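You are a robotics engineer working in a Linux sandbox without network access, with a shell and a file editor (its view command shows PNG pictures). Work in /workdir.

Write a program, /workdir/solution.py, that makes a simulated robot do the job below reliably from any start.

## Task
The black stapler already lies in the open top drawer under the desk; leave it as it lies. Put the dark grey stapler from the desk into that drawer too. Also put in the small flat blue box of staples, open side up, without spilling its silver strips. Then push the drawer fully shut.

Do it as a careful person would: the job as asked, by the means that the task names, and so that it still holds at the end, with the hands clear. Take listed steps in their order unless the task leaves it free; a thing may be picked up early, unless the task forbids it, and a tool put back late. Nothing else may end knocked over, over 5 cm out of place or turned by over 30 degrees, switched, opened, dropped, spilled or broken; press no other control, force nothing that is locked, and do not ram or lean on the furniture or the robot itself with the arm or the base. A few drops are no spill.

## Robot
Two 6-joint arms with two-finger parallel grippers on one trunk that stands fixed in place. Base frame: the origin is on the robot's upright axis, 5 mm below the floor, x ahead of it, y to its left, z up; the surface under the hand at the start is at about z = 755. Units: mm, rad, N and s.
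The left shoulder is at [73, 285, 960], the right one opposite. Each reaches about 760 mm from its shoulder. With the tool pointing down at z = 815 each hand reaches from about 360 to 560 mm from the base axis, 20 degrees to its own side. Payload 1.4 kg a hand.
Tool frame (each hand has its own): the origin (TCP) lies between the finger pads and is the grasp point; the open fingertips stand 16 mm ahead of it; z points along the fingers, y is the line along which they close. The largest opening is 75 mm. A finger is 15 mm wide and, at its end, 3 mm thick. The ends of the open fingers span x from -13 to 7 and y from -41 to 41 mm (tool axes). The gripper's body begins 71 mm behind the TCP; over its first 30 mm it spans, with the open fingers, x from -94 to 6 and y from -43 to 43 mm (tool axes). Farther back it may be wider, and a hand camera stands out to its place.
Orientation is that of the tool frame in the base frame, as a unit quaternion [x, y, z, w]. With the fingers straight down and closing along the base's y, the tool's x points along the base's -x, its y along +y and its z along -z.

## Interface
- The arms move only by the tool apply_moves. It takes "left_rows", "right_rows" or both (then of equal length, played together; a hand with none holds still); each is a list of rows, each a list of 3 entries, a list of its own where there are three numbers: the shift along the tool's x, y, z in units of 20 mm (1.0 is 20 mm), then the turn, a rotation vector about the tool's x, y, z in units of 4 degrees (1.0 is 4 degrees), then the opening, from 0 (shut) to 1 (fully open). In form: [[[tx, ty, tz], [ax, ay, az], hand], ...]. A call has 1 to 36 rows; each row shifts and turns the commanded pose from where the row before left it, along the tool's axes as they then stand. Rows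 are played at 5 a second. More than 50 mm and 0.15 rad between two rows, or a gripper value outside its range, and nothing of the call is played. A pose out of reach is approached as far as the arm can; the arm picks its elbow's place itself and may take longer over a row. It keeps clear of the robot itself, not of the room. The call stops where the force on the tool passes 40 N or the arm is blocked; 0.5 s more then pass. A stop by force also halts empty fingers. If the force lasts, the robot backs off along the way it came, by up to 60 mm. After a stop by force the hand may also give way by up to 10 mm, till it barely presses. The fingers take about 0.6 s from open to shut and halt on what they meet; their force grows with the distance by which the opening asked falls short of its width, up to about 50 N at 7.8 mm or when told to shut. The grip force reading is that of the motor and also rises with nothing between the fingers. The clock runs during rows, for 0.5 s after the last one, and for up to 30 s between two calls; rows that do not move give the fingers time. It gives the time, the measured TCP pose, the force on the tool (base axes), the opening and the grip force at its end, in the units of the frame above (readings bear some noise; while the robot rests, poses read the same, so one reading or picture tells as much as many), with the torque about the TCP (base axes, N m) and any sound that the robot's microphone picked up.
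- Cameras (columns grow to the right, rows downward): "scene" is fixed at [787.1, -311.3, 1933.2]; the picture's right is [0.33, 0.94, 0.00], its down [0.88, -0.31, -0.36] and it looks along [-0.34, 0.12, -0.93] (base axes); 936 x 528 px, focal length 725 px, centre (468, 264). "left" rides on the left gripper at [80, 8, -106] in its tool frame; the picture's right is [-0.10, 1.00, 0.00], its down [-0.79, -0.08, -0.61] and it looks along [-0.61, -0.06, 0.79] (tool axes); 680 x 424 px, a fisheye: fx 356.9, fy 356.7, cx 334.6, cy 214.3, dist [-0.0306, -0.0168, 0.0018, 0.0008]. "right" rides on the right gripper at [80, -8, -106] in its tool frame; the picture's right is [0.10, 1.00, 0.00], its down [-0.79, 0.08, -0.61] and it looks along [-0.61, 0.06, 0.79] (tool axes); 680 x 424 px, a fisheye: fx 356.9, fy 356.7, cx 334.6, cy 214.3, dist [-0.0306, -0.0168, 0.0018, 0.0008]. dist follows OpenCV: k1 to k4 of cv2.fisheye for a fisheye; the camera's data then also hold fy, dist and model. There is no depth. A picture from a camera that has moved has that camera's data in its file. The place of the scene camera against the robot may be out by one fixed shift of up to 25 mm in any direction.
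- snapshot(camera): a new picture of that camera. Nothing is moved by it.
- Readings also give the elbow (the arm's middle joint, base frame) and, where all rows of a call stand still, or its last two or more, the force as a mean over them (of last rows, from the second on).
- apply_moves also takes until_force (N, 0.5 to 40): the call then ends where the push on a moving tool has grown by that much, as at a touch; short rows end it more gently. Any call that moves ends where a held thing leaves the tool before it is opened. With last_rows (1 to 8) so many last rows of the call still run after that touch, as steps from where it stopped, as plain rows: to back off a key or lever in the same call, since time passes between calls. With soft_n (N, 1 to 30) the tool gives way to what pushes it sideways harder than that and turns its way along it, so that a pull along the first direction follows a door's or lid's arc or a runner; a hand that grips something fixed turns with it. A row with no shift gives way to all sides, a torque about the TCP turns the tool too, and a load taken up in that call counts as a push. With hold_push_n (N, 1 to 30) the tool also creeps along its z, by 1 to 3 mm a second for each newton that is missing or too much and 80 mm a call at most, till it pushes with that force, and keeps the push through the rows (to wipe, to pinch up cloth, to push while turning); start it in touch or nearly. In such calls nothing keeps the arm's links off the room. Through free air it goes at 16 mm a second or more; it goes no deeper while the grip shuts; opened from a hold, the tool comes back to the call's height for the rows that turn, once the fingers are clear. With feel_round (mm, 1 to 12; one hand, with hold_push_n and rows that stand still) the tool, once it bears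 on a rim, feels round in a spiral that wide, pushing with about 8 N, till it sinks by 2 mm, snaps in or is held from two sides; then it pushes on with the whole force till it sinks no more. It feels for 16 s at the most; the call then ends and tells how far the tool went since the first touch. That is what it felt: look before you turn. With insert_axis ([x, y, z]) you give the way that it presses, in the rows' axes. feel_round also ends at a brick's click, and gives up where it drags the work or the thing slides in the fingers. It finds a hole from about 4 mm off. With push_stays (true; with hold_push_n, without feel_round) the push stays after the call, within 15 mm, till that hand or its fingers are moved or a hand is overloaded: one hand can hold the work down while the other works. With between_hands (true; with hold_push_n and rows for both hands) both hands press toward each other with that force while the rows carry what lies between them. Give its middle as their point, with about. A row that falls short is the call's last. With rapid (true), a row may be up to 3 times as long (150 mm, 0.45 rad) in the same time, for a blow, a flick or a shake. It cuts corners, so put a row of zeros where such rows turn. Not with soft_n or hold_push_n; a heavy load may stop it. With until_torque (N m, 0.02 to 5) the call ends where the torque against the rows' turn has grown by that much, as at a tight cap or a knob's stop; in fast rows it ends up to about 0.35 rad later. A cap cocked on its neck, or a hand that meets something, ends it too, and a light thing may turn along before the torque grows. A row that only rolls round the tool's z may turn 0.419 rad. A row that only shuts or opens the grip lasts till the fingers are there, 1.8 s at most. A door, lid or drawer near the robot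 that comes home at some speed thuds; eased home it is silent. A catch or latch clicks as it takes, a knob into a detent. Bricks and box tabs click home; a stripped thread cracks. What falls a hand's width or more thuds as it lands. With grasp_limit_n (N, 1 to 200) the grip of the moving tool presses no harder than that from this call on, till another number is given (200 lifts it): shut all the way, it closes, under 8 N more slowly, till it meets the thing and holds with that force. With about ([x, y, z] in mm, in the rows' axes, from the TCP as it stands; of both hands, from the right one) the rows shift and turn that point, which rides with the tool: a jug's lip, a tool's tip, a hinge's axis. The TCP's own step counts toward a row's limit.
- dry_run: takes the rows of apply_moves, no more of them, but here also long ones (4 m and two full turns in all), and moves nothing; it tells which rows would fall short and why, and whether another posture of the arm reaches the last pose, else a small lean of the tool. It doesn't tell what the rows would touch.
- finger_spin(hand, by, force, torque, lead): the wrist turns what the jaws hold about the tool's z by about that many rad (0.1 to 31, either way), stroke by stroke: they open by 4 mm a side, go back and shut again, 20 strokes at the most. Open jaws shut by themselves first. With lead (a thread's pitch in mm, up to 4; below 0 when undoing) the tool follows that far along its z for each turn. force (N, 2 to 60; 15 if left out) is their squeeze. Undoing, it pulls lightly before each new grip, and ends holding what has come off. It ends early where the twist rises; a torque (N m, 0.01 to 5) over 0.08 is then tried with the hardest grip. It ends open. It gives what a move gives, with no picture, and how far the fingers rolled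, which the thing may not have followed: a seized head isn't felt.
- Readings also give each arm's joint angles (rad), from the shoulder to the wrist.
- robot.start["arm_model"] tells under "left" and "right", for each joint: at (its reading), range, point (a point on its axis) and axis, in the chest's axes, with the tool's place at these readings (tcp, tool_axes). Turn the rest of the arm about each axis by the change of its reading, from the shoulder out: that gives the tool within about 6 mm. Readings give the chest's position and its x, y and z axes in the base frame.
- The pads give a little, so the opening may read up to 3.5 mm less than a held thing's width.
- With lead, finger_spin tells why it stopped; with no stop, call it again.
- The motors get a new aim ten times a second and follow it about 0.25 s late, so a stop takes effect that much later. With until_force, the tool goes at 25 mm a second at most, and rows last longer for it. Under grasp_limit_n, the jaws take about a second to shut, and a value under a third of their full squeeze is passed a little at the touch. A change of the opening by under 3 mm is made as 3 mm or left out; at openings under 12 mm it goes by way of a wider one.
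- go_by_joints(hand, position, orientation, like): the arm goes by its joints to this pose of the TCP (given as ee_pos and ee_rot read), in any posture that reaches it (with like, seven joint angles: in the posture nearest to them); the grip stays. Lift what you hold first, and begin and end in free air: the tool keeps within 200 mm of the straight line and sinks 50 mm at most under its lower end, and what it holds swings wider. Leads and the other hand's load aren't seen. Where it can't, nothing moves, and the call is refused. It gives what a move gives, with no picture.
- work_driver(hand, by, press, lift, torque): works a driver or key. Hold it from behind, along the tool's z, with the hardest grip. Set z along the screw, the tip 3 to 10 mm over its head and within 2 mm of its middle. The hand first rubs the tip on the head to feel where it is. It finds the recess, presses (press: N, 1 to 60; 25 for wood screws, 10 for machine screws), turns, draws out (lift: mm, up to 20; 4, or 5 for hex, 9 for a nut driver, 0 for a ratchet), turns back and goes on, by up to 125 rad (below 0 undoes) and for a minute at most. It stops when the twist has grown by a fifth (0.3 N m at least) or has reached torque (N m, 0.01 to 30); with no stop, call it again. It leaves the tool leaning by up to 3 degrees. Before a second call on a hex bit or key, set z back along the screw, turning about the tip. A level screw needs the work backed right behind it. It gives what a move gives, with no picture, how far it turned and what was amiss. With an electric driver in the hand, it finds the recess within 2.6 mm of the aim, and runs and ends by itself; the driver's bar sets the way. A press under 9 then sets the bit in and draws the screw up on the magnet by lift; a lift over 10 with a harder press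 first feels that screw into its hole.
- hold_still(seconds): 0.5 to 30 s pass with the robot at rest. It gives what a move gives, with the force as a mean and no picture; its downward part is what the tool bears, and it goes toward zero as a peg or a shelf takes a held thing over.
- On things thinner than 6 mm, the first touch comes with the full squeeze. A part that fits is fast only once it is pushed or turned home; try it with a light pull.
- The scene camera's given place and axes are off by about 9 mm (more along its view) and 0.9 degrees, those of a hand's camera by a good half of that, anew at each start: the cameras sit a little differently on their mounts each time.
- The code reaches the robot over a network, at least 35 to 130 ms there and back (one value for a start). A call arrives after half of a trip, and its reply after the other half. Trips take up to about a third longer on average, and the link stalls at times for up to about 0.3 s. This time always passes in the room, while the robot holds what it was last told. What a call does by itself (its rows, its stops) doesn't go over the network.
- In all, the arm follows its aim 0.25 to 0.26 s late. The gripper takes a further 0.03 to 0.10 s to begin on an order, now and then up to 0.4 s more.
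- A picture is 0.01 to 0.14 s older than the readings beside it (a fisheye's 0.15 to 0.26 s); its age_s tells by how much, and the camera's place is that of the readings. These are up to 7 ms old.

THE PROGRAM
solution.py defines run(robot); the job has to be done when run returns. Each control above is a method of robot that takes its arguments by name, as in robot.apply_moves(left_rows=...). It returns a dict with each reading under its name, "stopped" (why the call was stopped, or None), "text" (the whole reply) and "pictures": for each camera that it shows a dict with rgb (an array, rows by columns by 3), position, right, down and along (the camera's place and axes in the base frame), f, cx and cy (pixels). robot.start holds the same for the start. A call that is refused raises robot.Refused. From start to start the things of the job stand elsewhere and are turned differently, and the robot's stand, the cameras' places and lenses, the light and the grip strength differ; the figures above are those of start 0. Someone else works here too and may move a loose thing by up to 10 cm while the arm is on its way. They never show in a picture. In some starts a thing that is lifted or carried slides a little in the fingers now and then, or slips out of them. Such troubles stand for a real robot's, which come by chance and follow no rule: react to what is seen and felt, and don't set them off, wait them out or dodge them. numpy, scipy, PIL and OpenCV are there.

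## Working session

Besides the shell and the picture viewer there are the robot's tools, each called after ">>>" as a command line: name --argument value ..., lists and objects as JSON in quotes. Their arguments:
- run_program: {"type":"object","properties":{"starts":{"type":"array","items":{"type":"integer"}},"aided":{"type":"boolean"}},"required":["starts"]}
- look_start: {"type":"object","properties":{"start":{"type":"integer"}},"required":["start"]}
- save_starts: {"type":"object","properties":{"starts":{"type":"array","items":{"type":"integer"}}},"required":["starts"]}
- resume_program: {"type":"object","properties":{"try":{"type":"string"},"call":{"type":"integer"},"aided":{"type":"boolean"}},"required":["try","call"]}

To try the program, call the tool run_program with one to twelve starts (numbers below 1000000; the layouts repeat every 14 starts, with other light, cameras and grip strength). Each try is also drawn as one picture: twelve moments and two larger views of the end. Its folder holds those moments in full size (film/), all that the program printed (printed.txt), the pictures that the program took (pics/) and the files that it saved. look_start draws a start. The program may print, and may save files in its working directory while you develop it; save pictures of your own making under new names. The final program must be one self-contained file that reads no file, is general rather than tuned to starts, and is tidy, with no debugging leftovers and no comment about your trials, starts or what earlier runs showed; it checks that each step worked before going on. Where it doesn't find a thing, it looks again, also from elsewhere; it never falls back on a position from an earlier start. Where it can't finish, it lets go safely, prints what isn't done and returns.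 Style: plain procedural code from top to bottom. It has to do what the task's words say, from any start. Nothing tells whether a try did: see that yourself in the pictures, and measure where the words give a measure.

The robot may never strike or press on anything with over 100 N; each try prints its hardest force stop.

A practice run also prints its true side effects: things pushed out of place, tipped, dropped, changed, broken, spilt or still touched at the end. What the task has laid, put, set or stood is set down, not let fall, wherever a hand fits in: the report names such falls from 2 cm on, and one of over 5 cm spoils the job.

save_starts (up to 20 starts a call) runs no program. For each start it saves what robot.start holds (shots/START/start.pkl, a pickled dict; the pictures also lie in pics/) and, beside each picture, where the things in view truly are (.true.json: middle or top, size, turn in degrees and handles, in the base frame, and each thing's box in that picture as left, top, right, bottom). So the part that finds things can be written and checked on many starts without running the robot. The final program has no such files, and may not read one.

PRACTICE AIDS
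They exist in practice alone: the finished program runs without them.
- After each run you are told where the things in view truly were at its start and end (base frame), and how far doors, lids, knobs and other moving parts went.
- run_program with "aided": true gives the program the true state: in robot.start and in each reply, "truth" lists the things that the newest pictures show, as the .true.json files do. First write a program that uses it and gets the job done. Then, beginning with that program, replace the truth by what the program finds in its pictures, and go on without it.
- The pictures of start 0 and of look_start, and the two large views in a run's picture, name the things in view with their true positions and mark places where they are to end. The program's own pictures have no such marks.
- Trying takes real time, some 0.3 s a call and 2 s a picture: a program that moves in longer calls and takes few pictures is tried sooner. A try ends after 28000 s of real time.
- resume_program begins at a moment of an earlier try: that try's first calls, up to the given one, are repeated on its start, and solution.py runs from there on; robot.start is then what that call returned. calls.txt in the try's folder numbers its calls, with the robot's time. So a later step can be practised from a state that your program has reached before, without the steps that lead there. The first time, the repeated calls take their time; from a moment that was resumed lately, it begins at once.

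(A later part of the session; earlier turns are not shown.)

View /workdir/dev/m0.png

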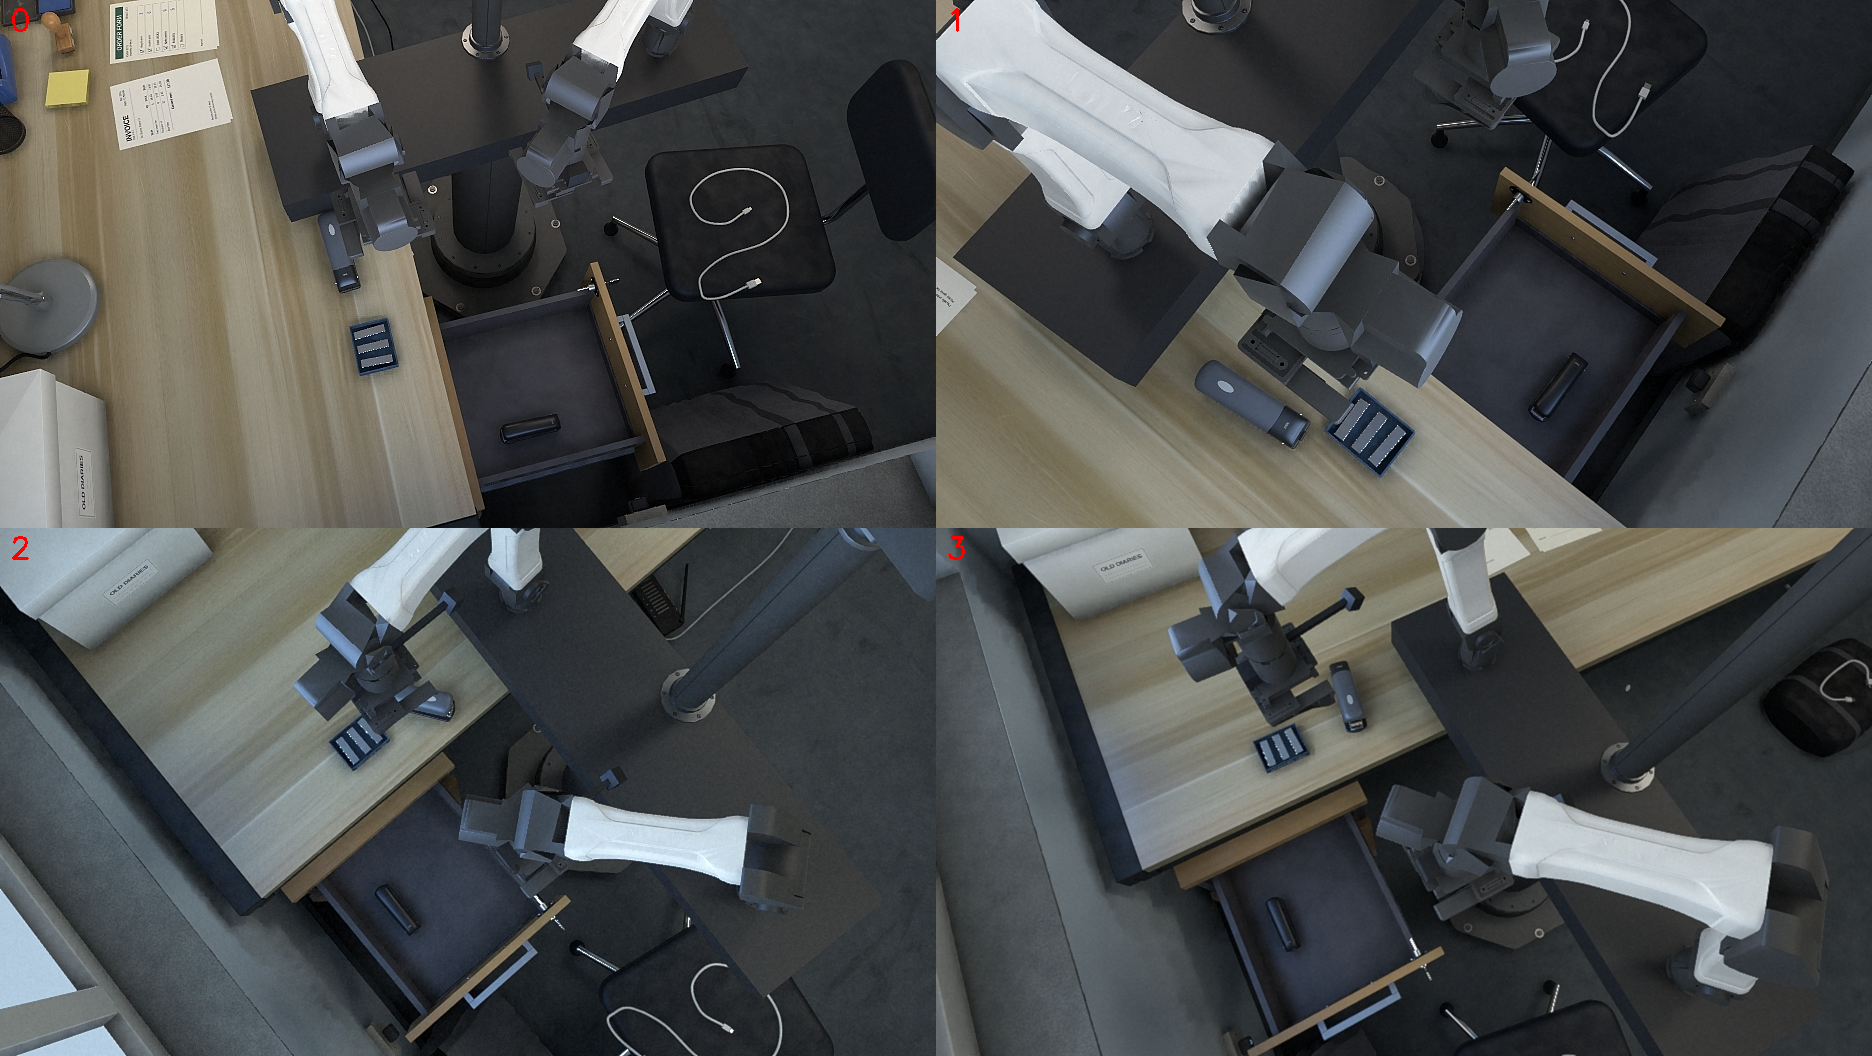

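View /workdir/dev/m4.png

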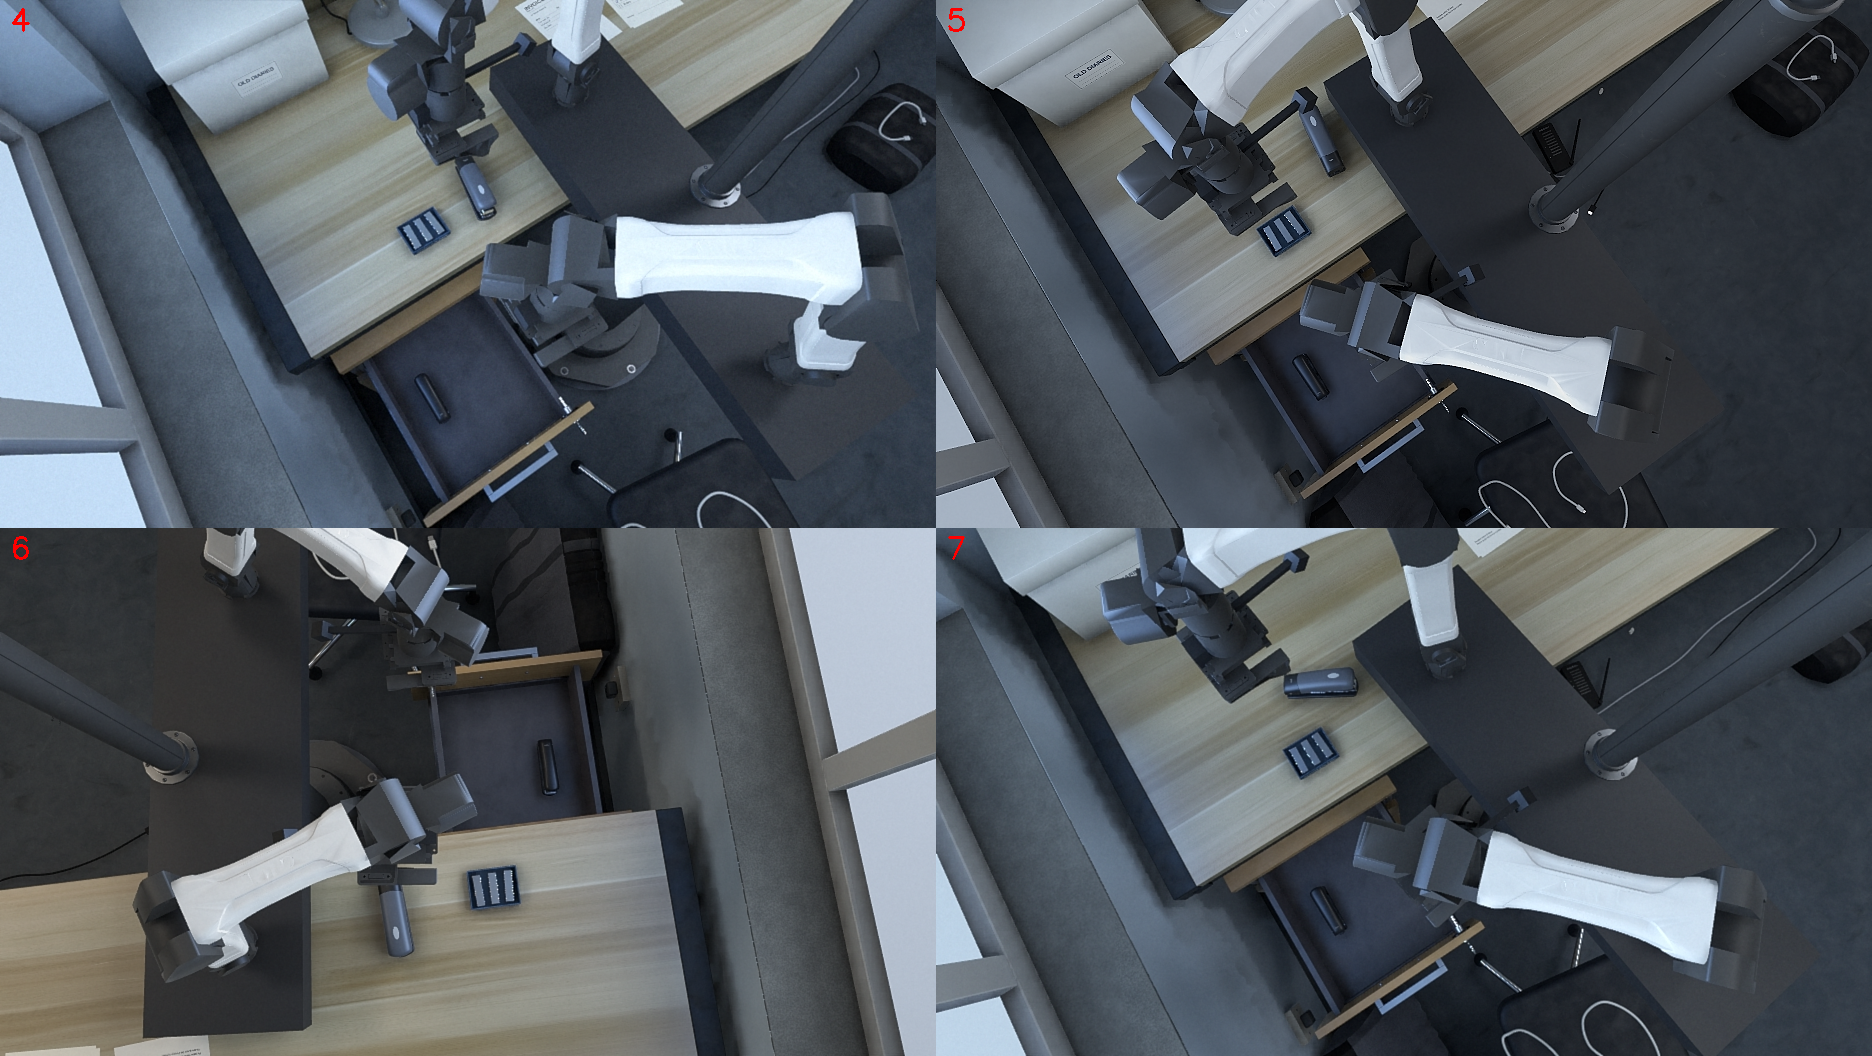

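View /workdir/dev/m8.png

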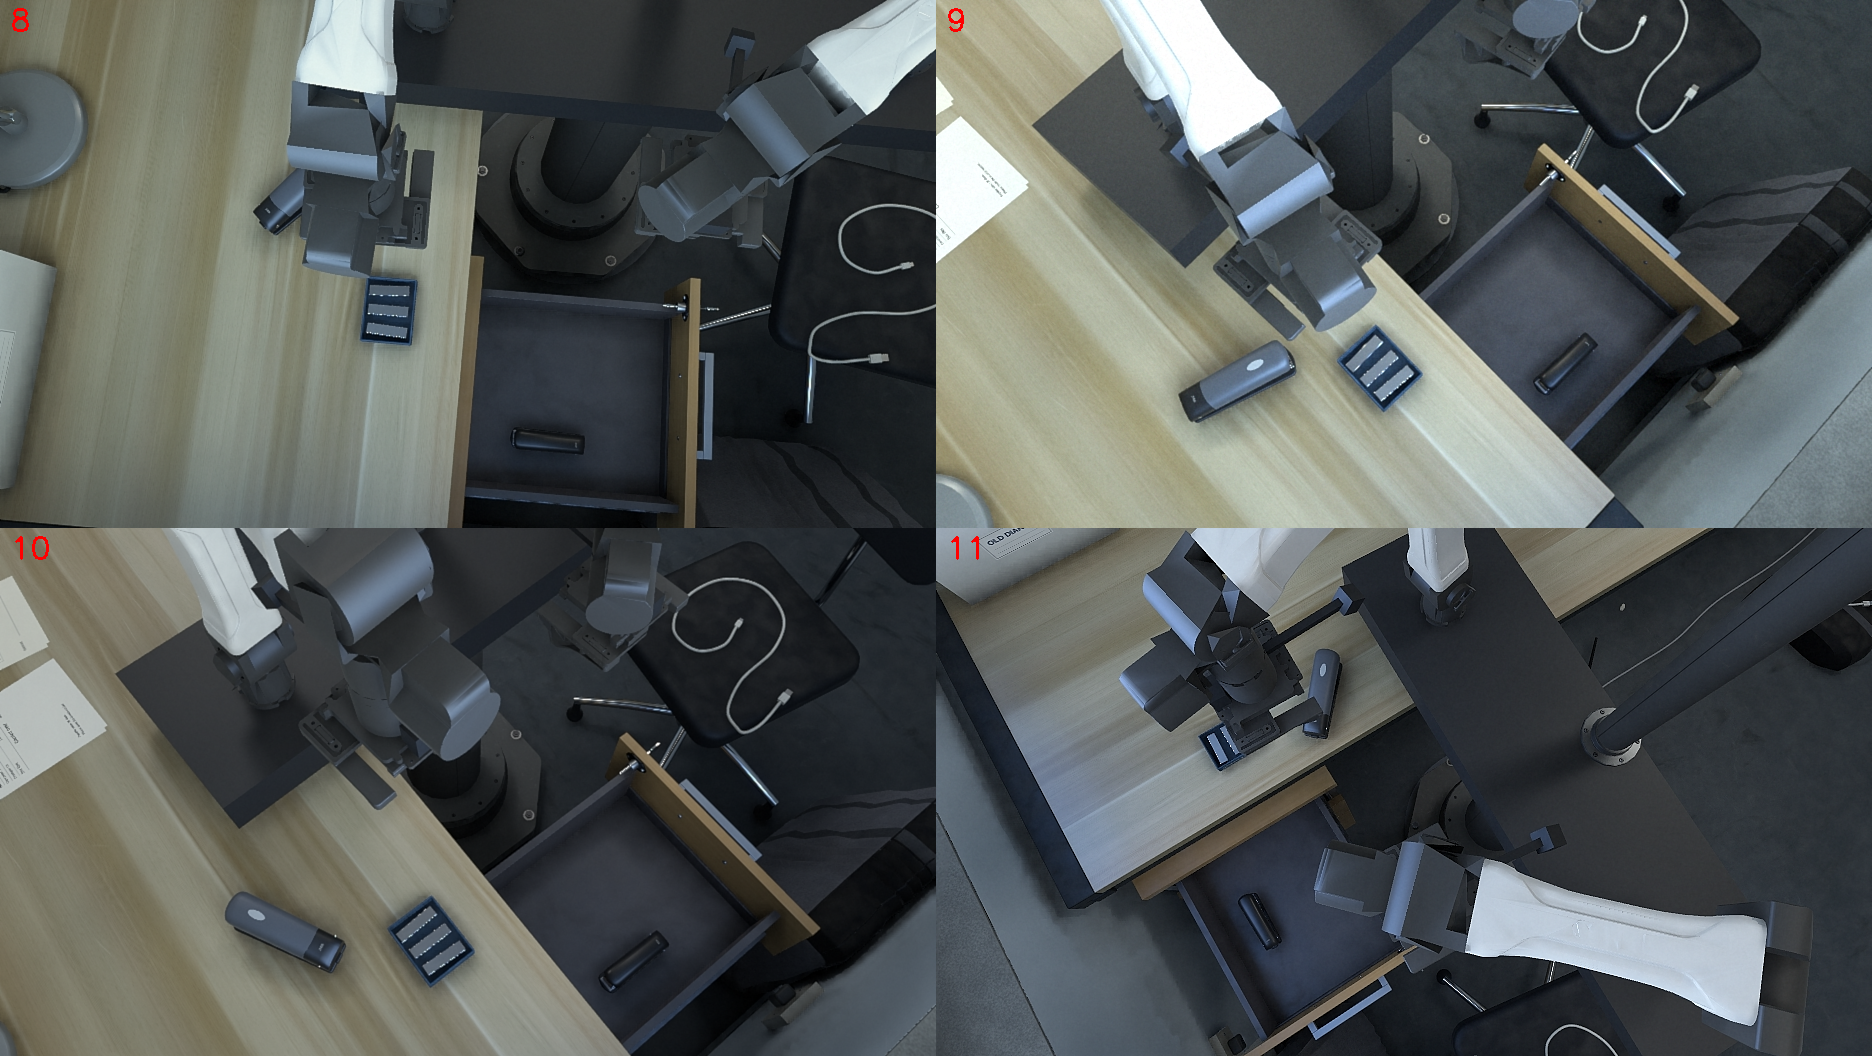

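View /workdir/dev/m12.png

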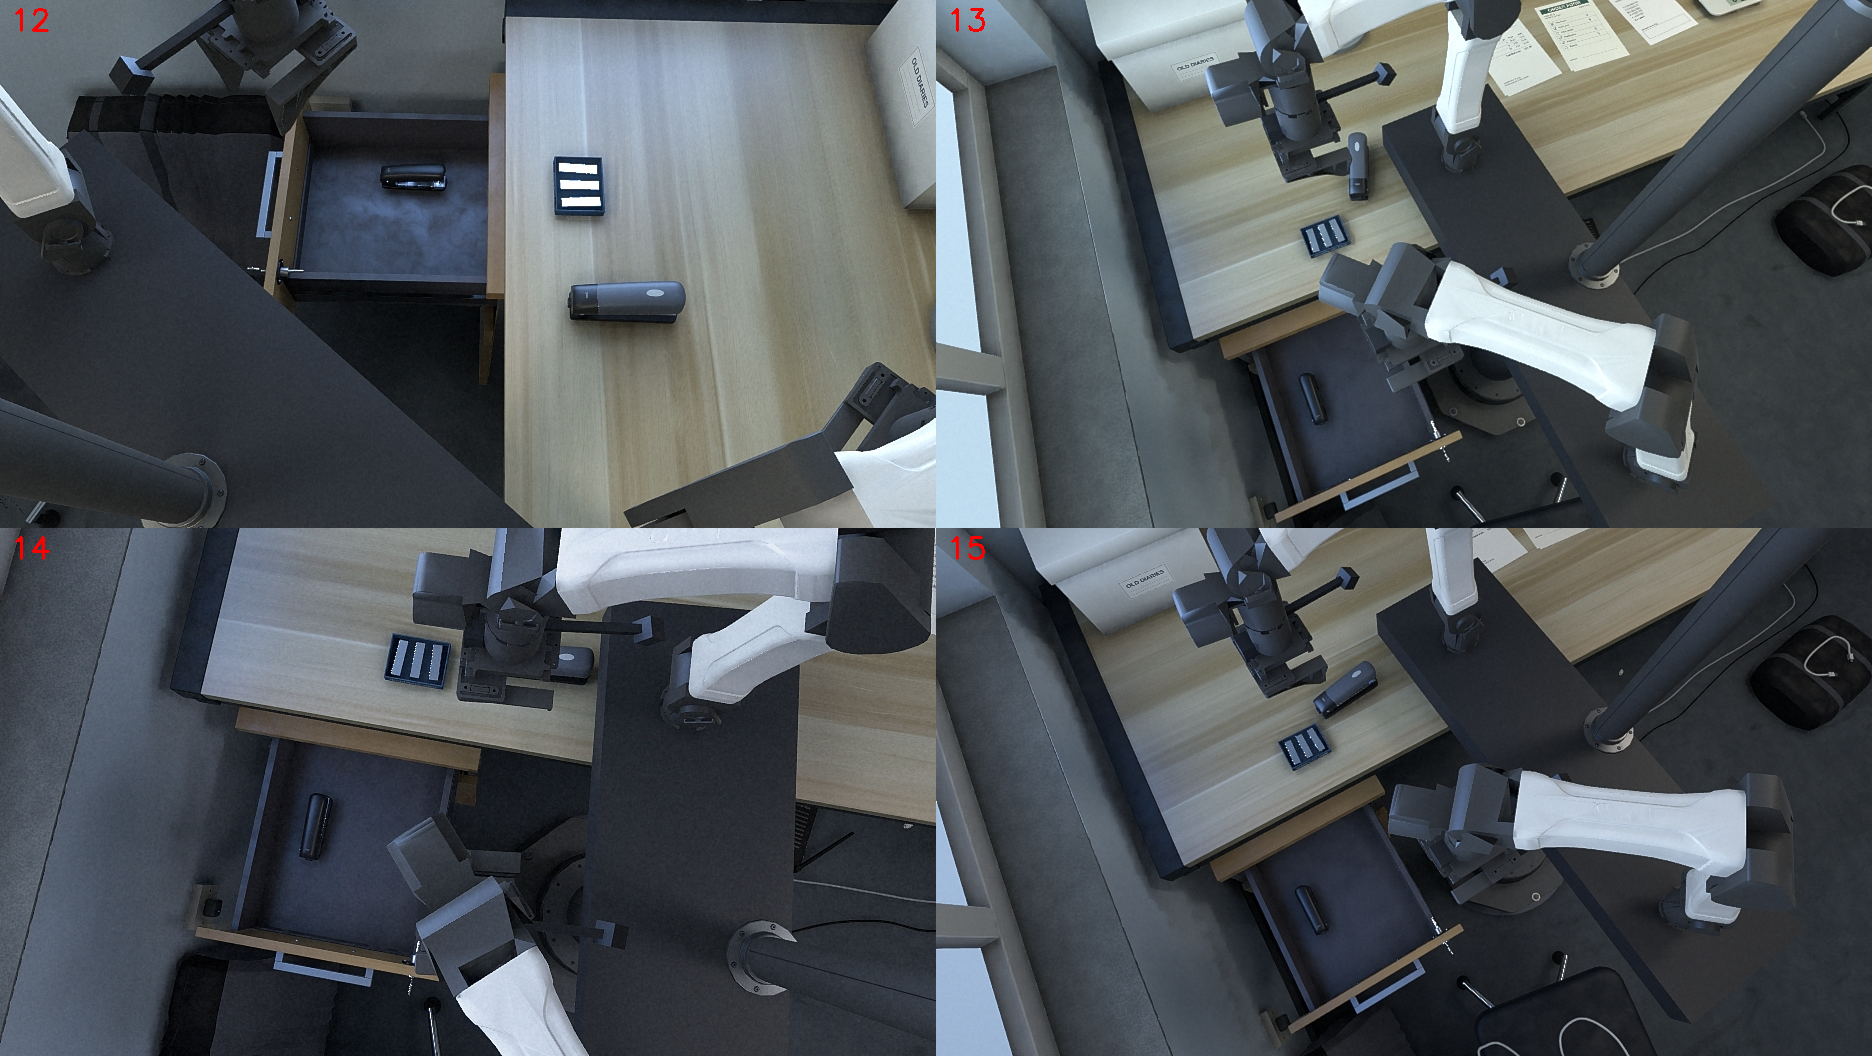

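```bash
cd /workdir; cat > dev/k0.py <<'E'
import pickle,numpy as np
from scipy.spatial.transform import Rotation as R
np.set_printoptions(precision=3,suppress=True,linewidth=150)
def fk(m,q):
    Rm=np.eye(3);t=np.zeros(3);pts=[];axs=[]
    for a,p,q0,qi in zip(m['axis'],m['point'],m['at'],q):
        a=np.array(a);p=np.array(p)
        pts.append(Rm@p+t);axs.append(Rm@a)
        r=R.from_rotvec(a*(qi-q0)).as_matrix()
        t=t+Rm@(p-r@p);Rm=Rm@r
    return Rm@m['tcp']+t,Rm@np.array(m['tool_axes']).T,np.array(pts),np.array(axs)
for s in (0,5,12):
    d=pickle.load(open(f'shots/{s}/start.pkl','rb'))
    print(d['chest position'])
    for h in ('left','right'):
        m=d['arm_model'][h]
        p,Rm,pts,axs=fk(m,[0,0,0,np.pi/2,0,np.pi/2,0])
        print(s,h,p,Rm.ravel()); 
        if s==0: print(np.hstack([pts,axs]))
d0=pickle.load(open(f'shots/0/start.pkl','rb'))
for s in range(0,20,3):
    d=pickle.load(open(f'shots/{s}/start.pkl','rb'))
    for h in ('left','right'):
        p,Rm,_,_=fk(d0['arm_model'][h],d[h+'_joint angles'])
        print(s,h,d[h+'_joint angles'],p+d['chest position']-d[h+'_ee_pos'],np.degrees((R.from_matrix(Rm)*R.from_quat(d[h+'_ee_rot']).inv()).as_rotvec()))
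E
python3 dev/k0.py
python3 - <<'E'
import pickle,cv2,numpy as np
ims=[]
for s,c in ((1,'right'),(2,'right'),(3,'right'),(9,'right'),(6,'left'),(12,'left')):
    d=pickle.load(open(f'/workdir/shots/{s}/start.pkl','rb'))
    ims.append(d['pictures'][c]['rgb'][...,::-1])
cv2.imwrite('/workdir/dev/v.png',np.vstack([np.hstack(ims[i:i+2]) for i in (0,2,4)]))
E
```

```text
[-0.1, -0.0, 959.9]
0 left [565.232 299.913 280.035] [-0.  0.  1.  0.  1.  0. -1. -0. -0.]
[[ 60.    300.    -40.9     0.      0.     -1.   ]
 [ 79.961 299.987   0.      0.      1.      0.   ]
 [ 79.961 299.987   0.      0.      0.      0.   ]
 [ 79.977 299.996 263.982   0.      1.     -0.   ]
 [325.008 299.982 323.978   0.      1.     -0.   ]
 [398.986 299.967 363.524   0.     -0.      1.   ]
 [434.311 299.929 323.981  -1.     -0.      0.   ]]
0 right [ 565.377 -300.046  279.983] [-0.  0.  1.  0.  1. -0. -1.  0. -0.]
[[  60.    -300.     -40.9      0.       0.       1.   ]
 [  80.03  -300.008    0.       0.       1.       0.   ]
 [  80.03  -300.008    0.       0.       0.       0.   ]
 [  80.04  -299.956  264.051    0.       1.      -0.   ]
 [ 325.054 -299.974  324.012    0.       1.       0.   ]
 [ 399.053 -300.06   363.471   -0.       0.      -1.   ]
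 [ 434.355 -300.039  324.027    1.      -0.      -0.   ]]
[0.1, 0.2, 960.2]
5 left [565.297 300.002 279.946] [-0. -0.  1. -0.  1.  0. -1. -0. -0.]
5 right [ 565.265 -300.023  279.974] [-0.  0.  1.  0.  1. -0. -1.  0. -0.]
[-0.0, -0.2, 960.0]
12 left [565.325 300.009 279.976] [ 0.  0.  1.  0.  1. -0. -1.  0.  0.]
12 right [ 565.27  -299.937  279.818] [-0. -0.  1.  0.  1.  0. -1.  0. -0.]
0 left [0.881, 0.513, 0.0, 1.314, 1.307, 1.576, 0.878] [-0.075 -0.29   0.03 ] [-0.024 -0.047  0.057]
0 right [0.056, -0.058, 0.0, 1.936, 1.264, 1.564, 0.054] [-0.091 -0.029 -0.215] [-0.074  0.051 -0.008]
3 left [0.836, 0.428, 0.0, 1.435, 1.278, 1.578, 0.833] [ 0.353  0.243 -0.143] [ 0.029 -0.098  0.056]
3 right [-0.106, 0.213, 0.0, 1.721, 1.197, 1.566, -0.115] [-0.161 -0.207  0.089] [-0.024 -0.054 -0.064]
6 left [0.564, 0.318, 0.0, 1.628, 1.185, 1.562, 0.562] [0.193 0.003 0.176] [ 0.058 -0.011 -0.005]
6 right [0.454, 0.134, 0.0, 1.518, 1.484, 1.564, 0.456] [ 0.344 -0.031  0.167] [ 0.027 -0.112 -0.009]
9 left [0.873, 0.499, 0.0, 1.391, 1.244, 1.576, 0.866] [ 0.142 -0.489  0.148] [-0.018 -0.049 -0.058]
9 right [-0.239, 0.002, 0.0, 2.025, 1.11, 1.567, -0.25] [-0.069  0.059 -0.017] [0.032 0.043 0.05 ]
12 left [0.415, 0.068, 0.0, 1.59, 1.48, 1.564, 0.417] [ 0.33  -0.244  0.354] [-0.09  -0.141 -0.003]
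12 right [-0.487, 0.447, 0.0, 1.428, 1.257, 1.576, -0.483] [-0.185  0.015  0.043] [ 0.054  0.003 -0.009]
15 left [0.803, 0.361, 0.0, 1.484, 1.29, 1.578, 0.801] [ 0.031 -0.112  0.219] [ 0.022 -0.099 -0.   ]
15 right [-0.145, 0.206, 0.0, 1.637, 1.299, 1.564, -0.155] [-0.333  0.142 -0.001] [ 0.043  0.086 -0.008]
18 left [0.771, 0.302, 0.0, 1.477, 1.36, 1.578, 0.773] [-0.117  0.247 -0.043] [-0.03   0.066 -0.001]
18 right [0.22, 0.157, 0.0, 1.503, 1.482, 1.562, 0.22] [-0.125  0.391 -0.316] [ 0.025  0.024 -0.009]
```

View /workdir/dev/v.png

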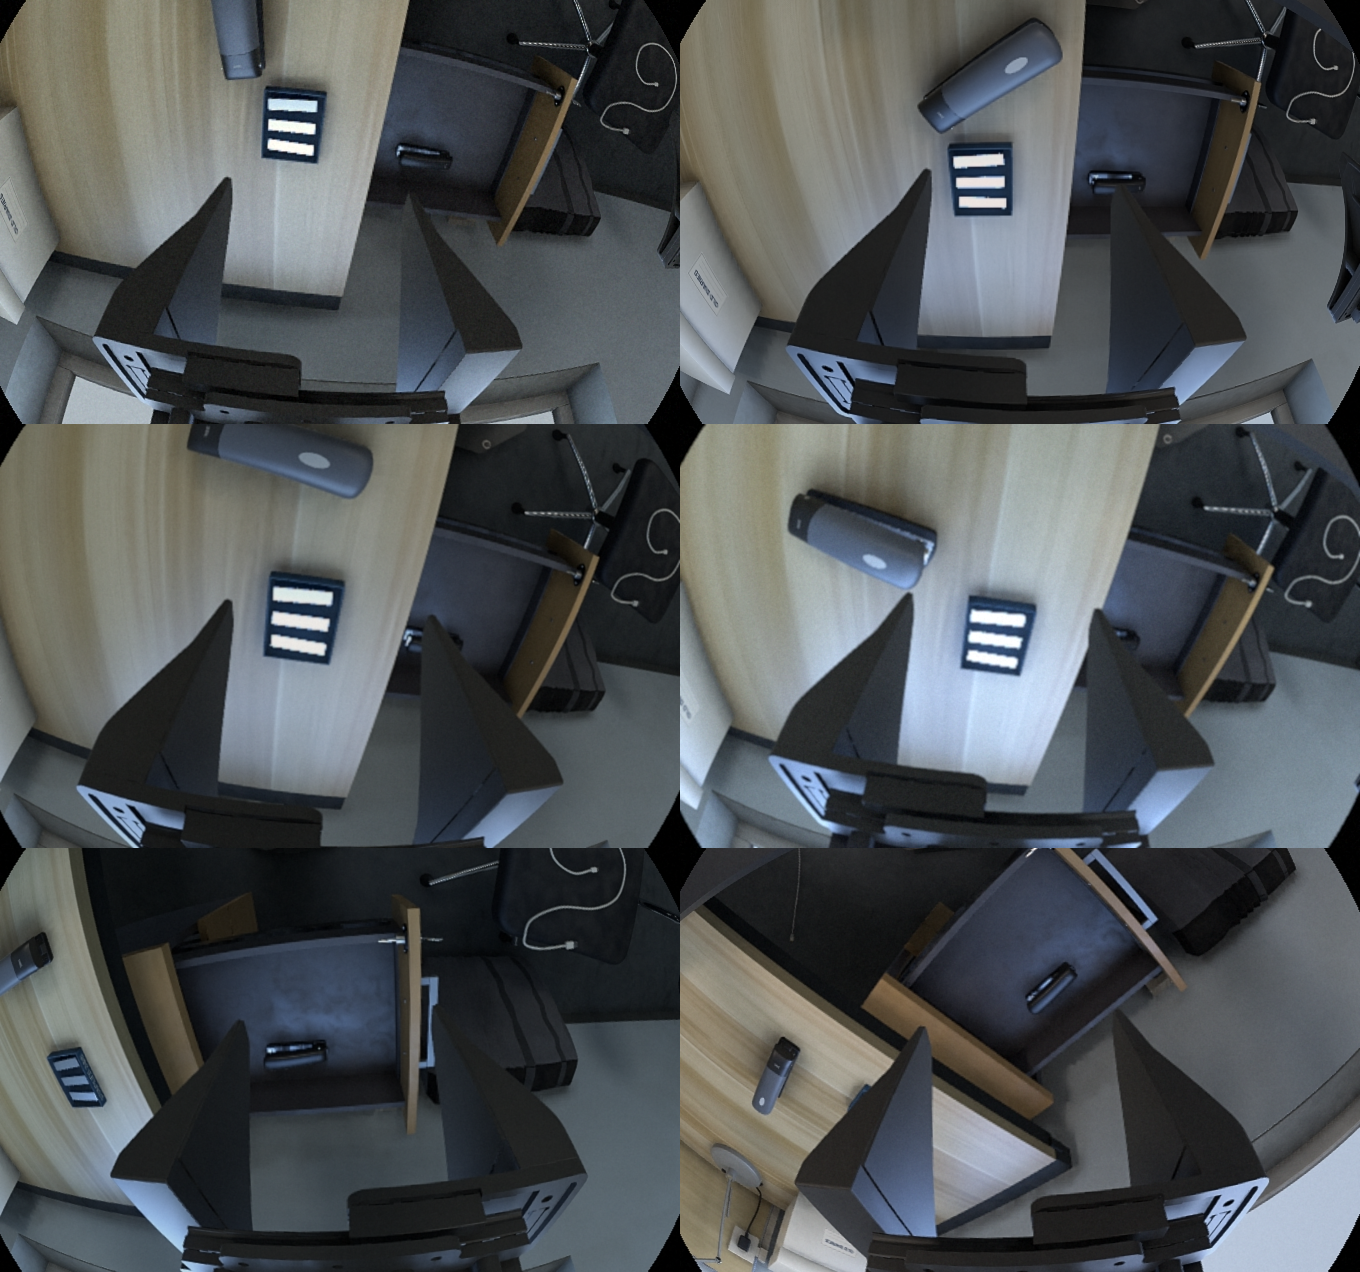

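```bash
cd /workdir; cat > dev/u.py <<'E'
import pickle,json,cv2,numpy as np
from scipy.spatial.transform import Rotation as Rot
np.set_printoptions(precision=2,suppress=True,linewidth=170)
def load(s):
    d=pickle.load(open(f'/workdir/shots/{s}/start.pkl','rb'))
    T={}
    for c in ['scene','left','right']:
        for t in json.load(open(f'/workdir/shots/{s}/pics/000_{c}.true.json'))['things']: T.setdefault(t['name'],t)
    return d,T
def Rz(a): c,s=np.cos(a),np.sin(a); return np.array([[c,-s,0],[s,c,0],[0,0,1.]])
def dframe(T):
    o=np.array(T['top desk drawer']['top']); b=np.array(T['staple box']['centre']); k=np.array(T['drawer key']['handles'][0])
    v=k-b
    yaw=np.arctan2(v[1],v[0])-np.arctan2(484,-65.5)
    return o,yaw
def grid(ims,n):
    ims=list(ims)
    while len(ims)%n: ims.append(ims[0]*0)
    return np.vstack([np.hstack(ims[i:i+n]) for i in range(0,len(ims),n)])
def gam(im,g=0.6): return (255*(im/255.)**g).astype(np.uint8)
E
cat > dev/t.py <<'E'
from u import *
for s in range(14):
    d,T=load(s);o,y=dframe(T);R=Rz(y)
    f=lambda p:(np.array(p)-o)@R
    print(s,np.degrees(y).round(1),T['top desk drawer']['yaw'],f(T['staple box']['centre']),f(T['drawer key']['pivot']),f(T['top drawer']['handles'][0]),f(T['top drawer']['centre']),f(T['grey stapler']['centre']))
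ims=[]
for s,c,(x,y) in ((12,'scene',(220,50)),(14,'scene',(180,150)),(8,'scene',(420,190)),(6,'left',(110,20))):
    d,T=load(s); im=gam(d['pictures'][c]['rgb'][y:y+330,x:x+330,::-1]); im=cv2.resize(im,None,fx=2.5,fy=2.5,interpolation=cv2.INTER_CUBIC); ims.append(im)
cv2.imwrite('v.png',grid(ims,2))
E
cd dev; python3 t.py
```

```text
0 -4.9 175.0 [ -87.63 -266.43  287.  ] [-153.14  194.66  109.  ] [ -2.71 219.57  87.  ] [ 0.89 13.12 27.  ] [-265.21 -290.64  296.  ]
1 -4.3 176.0 [ -87.39 -265.28  287.  ] [-153.03  195.09  108.  ] [ -1.51 220.51  87.  ] [ 0.95 14.11 27.  ] [-216.05 -328.09  296.  ]
2 3.5 -176.0 [ -87.57 -266.11  287.  ] [-153.28  194.82  108.  ] [ -1.47 219.51  87.  ] [ 0.8  12.98 27.  ] [-208.09 -254.66  296.  ]
3 -1.2 179.0 [ -88.28 -265.97  286.  ] [-153.26  195.74  108.  ] [ -2.75 219.99  86.  ] [ 0.7  14.02 26.  ] [-241.57 -300.29  295.  ]
4 3.5 -176.0 [ -87.46 -266.14  287.  ] [-152.3   195.69  108.  ] [ -1.5  220.51  87.  ] [ 1.86 13.91 26.  ] [-222.8  -283.89  296.  ]
5 0.9 -179.0 [ -88.21 -265.64  287.  ] [-152.93  195.44  108.  ] [ -2.52 220.07  87.  ] [ 1.22 13.98 27.  ] [-249.92 -373.1   296.  ]
6 4.4 -176.0 [ -87.61 -266.08  287.  ] [-153.58  194.32  109.  ] [ -2.19 219.81  87.  ] [ 1.07 13.96 27.  ] [-258.18 -293.11  296.  ]
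7 -6.1 174.0 [ -87.44 -265.72  287.  ] [-152.44  195.    108.  ] [ -2.24 219.99  87.  ] [ 1.61 13.24 27.  ] [-174.07 -368.44  296.  ]
8 0.4 -179.0 [ -87.97 -266.36  287.  ] [-153.56  195.14  108.  ] [ -2.38 220.02  87.  ] [ 1.1  13.99 26.  ] [-236.92 -395.26  296.  ]
9 -5.4 175.0 [ -88.61 -265.43  287.  ] [-153.92  195.49  108.  ] [ -2.61 220.72  87.  ] [ 0.68 14.13 26.  ] [-190.45 -400.52  296.  ]
10 -3.4 177.0 [ -87.56 -266.58  287.  ] [-152.63  194.4   109.  ] [ -1.83 219.27  87.  ] [ 1.24 13.09 27.  ] [-198.16 -396.27  296.  ]
11 1.9 -178.0 [ -87.71 -265.28  287.  ] [-152.71  195.09  109.  ] [ -1.81 220.18  87.  ] [ 1.46 13.96 27.  ] [-251.33 -250.93  296.  ]
12 39.3 -141.0 [ -87.89 -265.32  287.  ] [-153.1   195.04  108.  ] [ -2.88 220.72  87.  ] [ 0.77 13.58 27.  ] [-261.82 -316.82  296.  ]
13 -3.1 177.0 [ -88.74 -265.2   287.  ] [-153.8   194.94  109.  ] [ -2.95 220.16  87.  ] [ 0.24 14.03 27.  ] [-206.59 -381.77  296.  ]
```

View /workdir/dev/v.png

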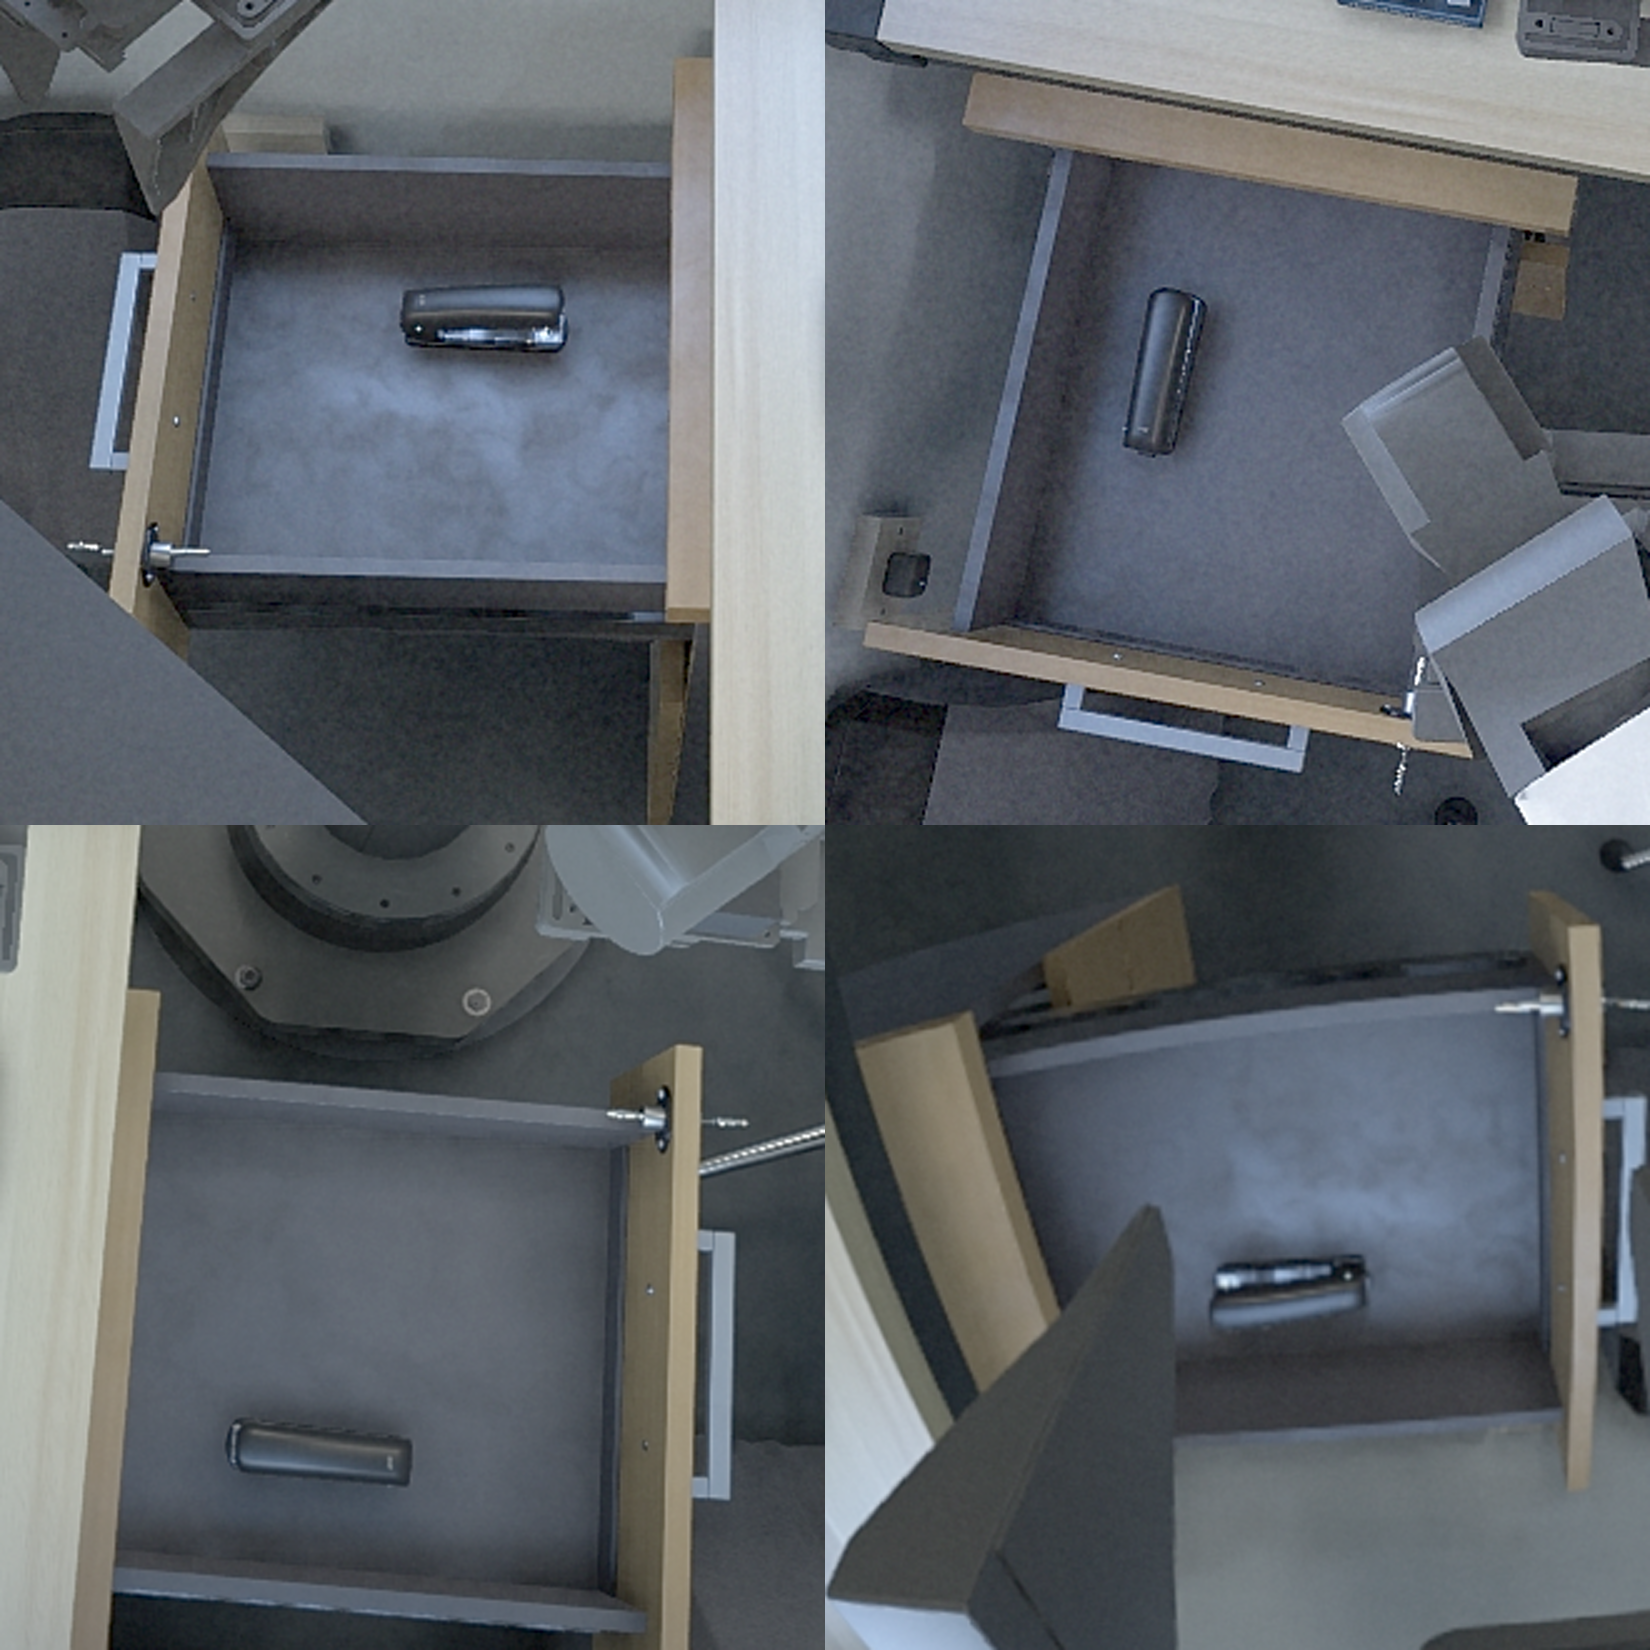

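```bash
cd /workdir/dev; cat >> u.py <<'E'
def cam_of(p):
    return dict(R=Rot.from_matrix(np.array([p['right'],p['down'],p['along']]).T).as_matrix(),t=np.array(p['position'],float),f=p['f'],fy=p.get('fy',p['f']),cx=p['cx'],cy=p['cy'],dist=p.get('dist'))
def project(c,P):
    X=(np.asarray(P,float)-c['t'])@c['R']
    if c['dist'] is None: xy=X[...,:2]/np.maximum(X[...,2:],1)
    else:
        r=np.hypot(X[...,0],X[...,1])+1e-9; th=np.arctan2(r,X[...,2]); k=c['dist'];t2=th*th
        xy=X[...,:2]*(th*(1+t2*(k[0]+t2*(k[1]+t2*(k[2]+t2*k[3]))))/r)[...,None]
    return xy*[c['f'],c['fy']]+[c['cx'],c['cy']]
def moved(c,v):
    c=dict(c);c['t']=c['t']+v[:3];c['R']=Rot.from_rotvec(v[3:]).as_matrix()@c['R'];return c
def in_frame(c,o,R):
    c=dict(c);c['t']=(c['t']-o)@R;c['R']=R.T@c['R'];return c
E
cat > t.py <<'E'
from u import *
from scipy.optimize import least_squares
N=dict(cf=195,cn=-195,cy=-150,cz=150,hf=80,hn=-80,hy=225,hz=92,wi=150,wo=162,wz=100,pi=178,po=195,pz=130,pf=195,pn=-195,dx=200,dy=-190,ni=-150,no=-162)
K=list(N)
obs={12:((220,50),(0,0),[('cf,cy,cz',676,58),('cn,cy,cz',667,608),('hf,hy,hz',121,253),('hn,hy,hz',91,467),('wi,pi,wz',208,166),('wo,pi,wz',208,154),('ni,pi,wz',170,556),('no,pi,wz',168,571),('wi,pi-12,0',232,243)]),
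14:((180,150),(825,0),[('cf,cy,cz',963,125),('cn,cy,cz',1571,222),('pf,pi,pz',868,623),('pf,po,pz',864,645),('pn,po,pz',1470,758),('hf,hy,hz',1060,725),('hn,hy,hz',1302,771),('wo,pi,wz',953,629),('wi,pi,wz',969,631),('dx,dy,280',878,38)]),
8:((420,190),(0,825),[('cn,cy,cz',159,992),('pn,pi,pz',677,1045),('pn,po,pz',701,1047),('hn,hy,hz',733,1232),('hf,hy,hz',729,1499),('wi,pi,wz',644,1614),('wo,pi,wz',644,1631)])}
C={};B={}
for s in obs:
    d,T=load(s);o,y=dframe(T);C[s]=in_frame(cam_of(d['pictures']['scene']),o,Rz(y));B[s]=T['staple box']['box']
bc=np.array([[-88+a*42.5,-266+b*33,z] for a in(-1,1) for b in(-1,1) for z in(280,294)])
def res(x):
    g=dict(zip(K,x));r=[(g['hz']-92),(g['hy']-225)/2,g['po']-195,(g['hf']+g['hn'])/2+2]
    for i,s in enumerate(obs):
        v=x[len(K)+6*i:][:6];c=moved(C[s],v);r+=list(v/[10,10,15,.015,.015,.015])
        off,org,L=obs[s]
        for e,u,w in L:
            r+=list((project(c,eval(e,g))-((np.array([u,w])-org+.5)/2.5-.5+off))/.5)
        p=project(c,bc);r+=list(np.r_[p.min(0),p.max(0)]-B[s])
    return np.array(r)
s=least_squares(res,np.r_[list(N.values()),np.zeros(18)])
print({k:round(float(v),1) for k,v in zip(K,s.x)});print(s.x[len(K):].reshape(-1,6)*[1,1,1,57,57,57]);print(s.fun)
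E
python3 t.py
```

```text
{'cf': 202.7, 'cn': -198.6, 'cy': -147.4, 'cz': 156.3, 'hf': 79.2, 'hn': -83.9, 'hy': 227.9, 'hz': 92.5, 'wi': 151.2, 'wo': 162.7, 'wz': 88.7, 'pi': 177.2, 'po': 193.1, 'pz': 136.0, 'pf': 200.6, 'pn': -193.1, 'dx': 212.3, 'dy': -168.2, 'ni': -142.9, 'no': -153.3}
[[-11.9   42.46  15.97  -1.56   1.64  -1.49]
 [ -9.18   7.78   7.1    0.26  -0.29   0.02]
 [ -5.29  -7.    15.81  -0.09   0.48  -0.71]]
[ 0.5   1.43 -1.87 -0.34 -1.19  4.25  1.06 -1.82  1.92 -1.74 -5.03  0.52  5.4  -1.12  0.26  0.03  2.25  1.14 -1.66  2.58 -0.46  1.23 -5.   -0.55 -4.72 -0.52  9.38 -4.83
 -0.16  1.61 -0.24  0.76 -0.92  0.78  0.47  0.31 -0.34  0.03 -0.19 -1.17  0.15  3.51  0.45 -0.34 -0.76  2.11  1.31 -1.53 -1.21  1.37 -0.19 -0.6   0.31 -1.51  0.97 -0.72
  0.    0.   -0.75 -0.71 -0.67 -1.29 -0.53 -0.7   1.05 -0.11  0.57 -0.83 -1.17 -0.42 -0.36  0.55  0.94  0.49 -0.15  0.59  1.   -0.72 -0.07 -1.2  -0.37  0.92  0.67  0.53
 -0.43 -0.92]
```

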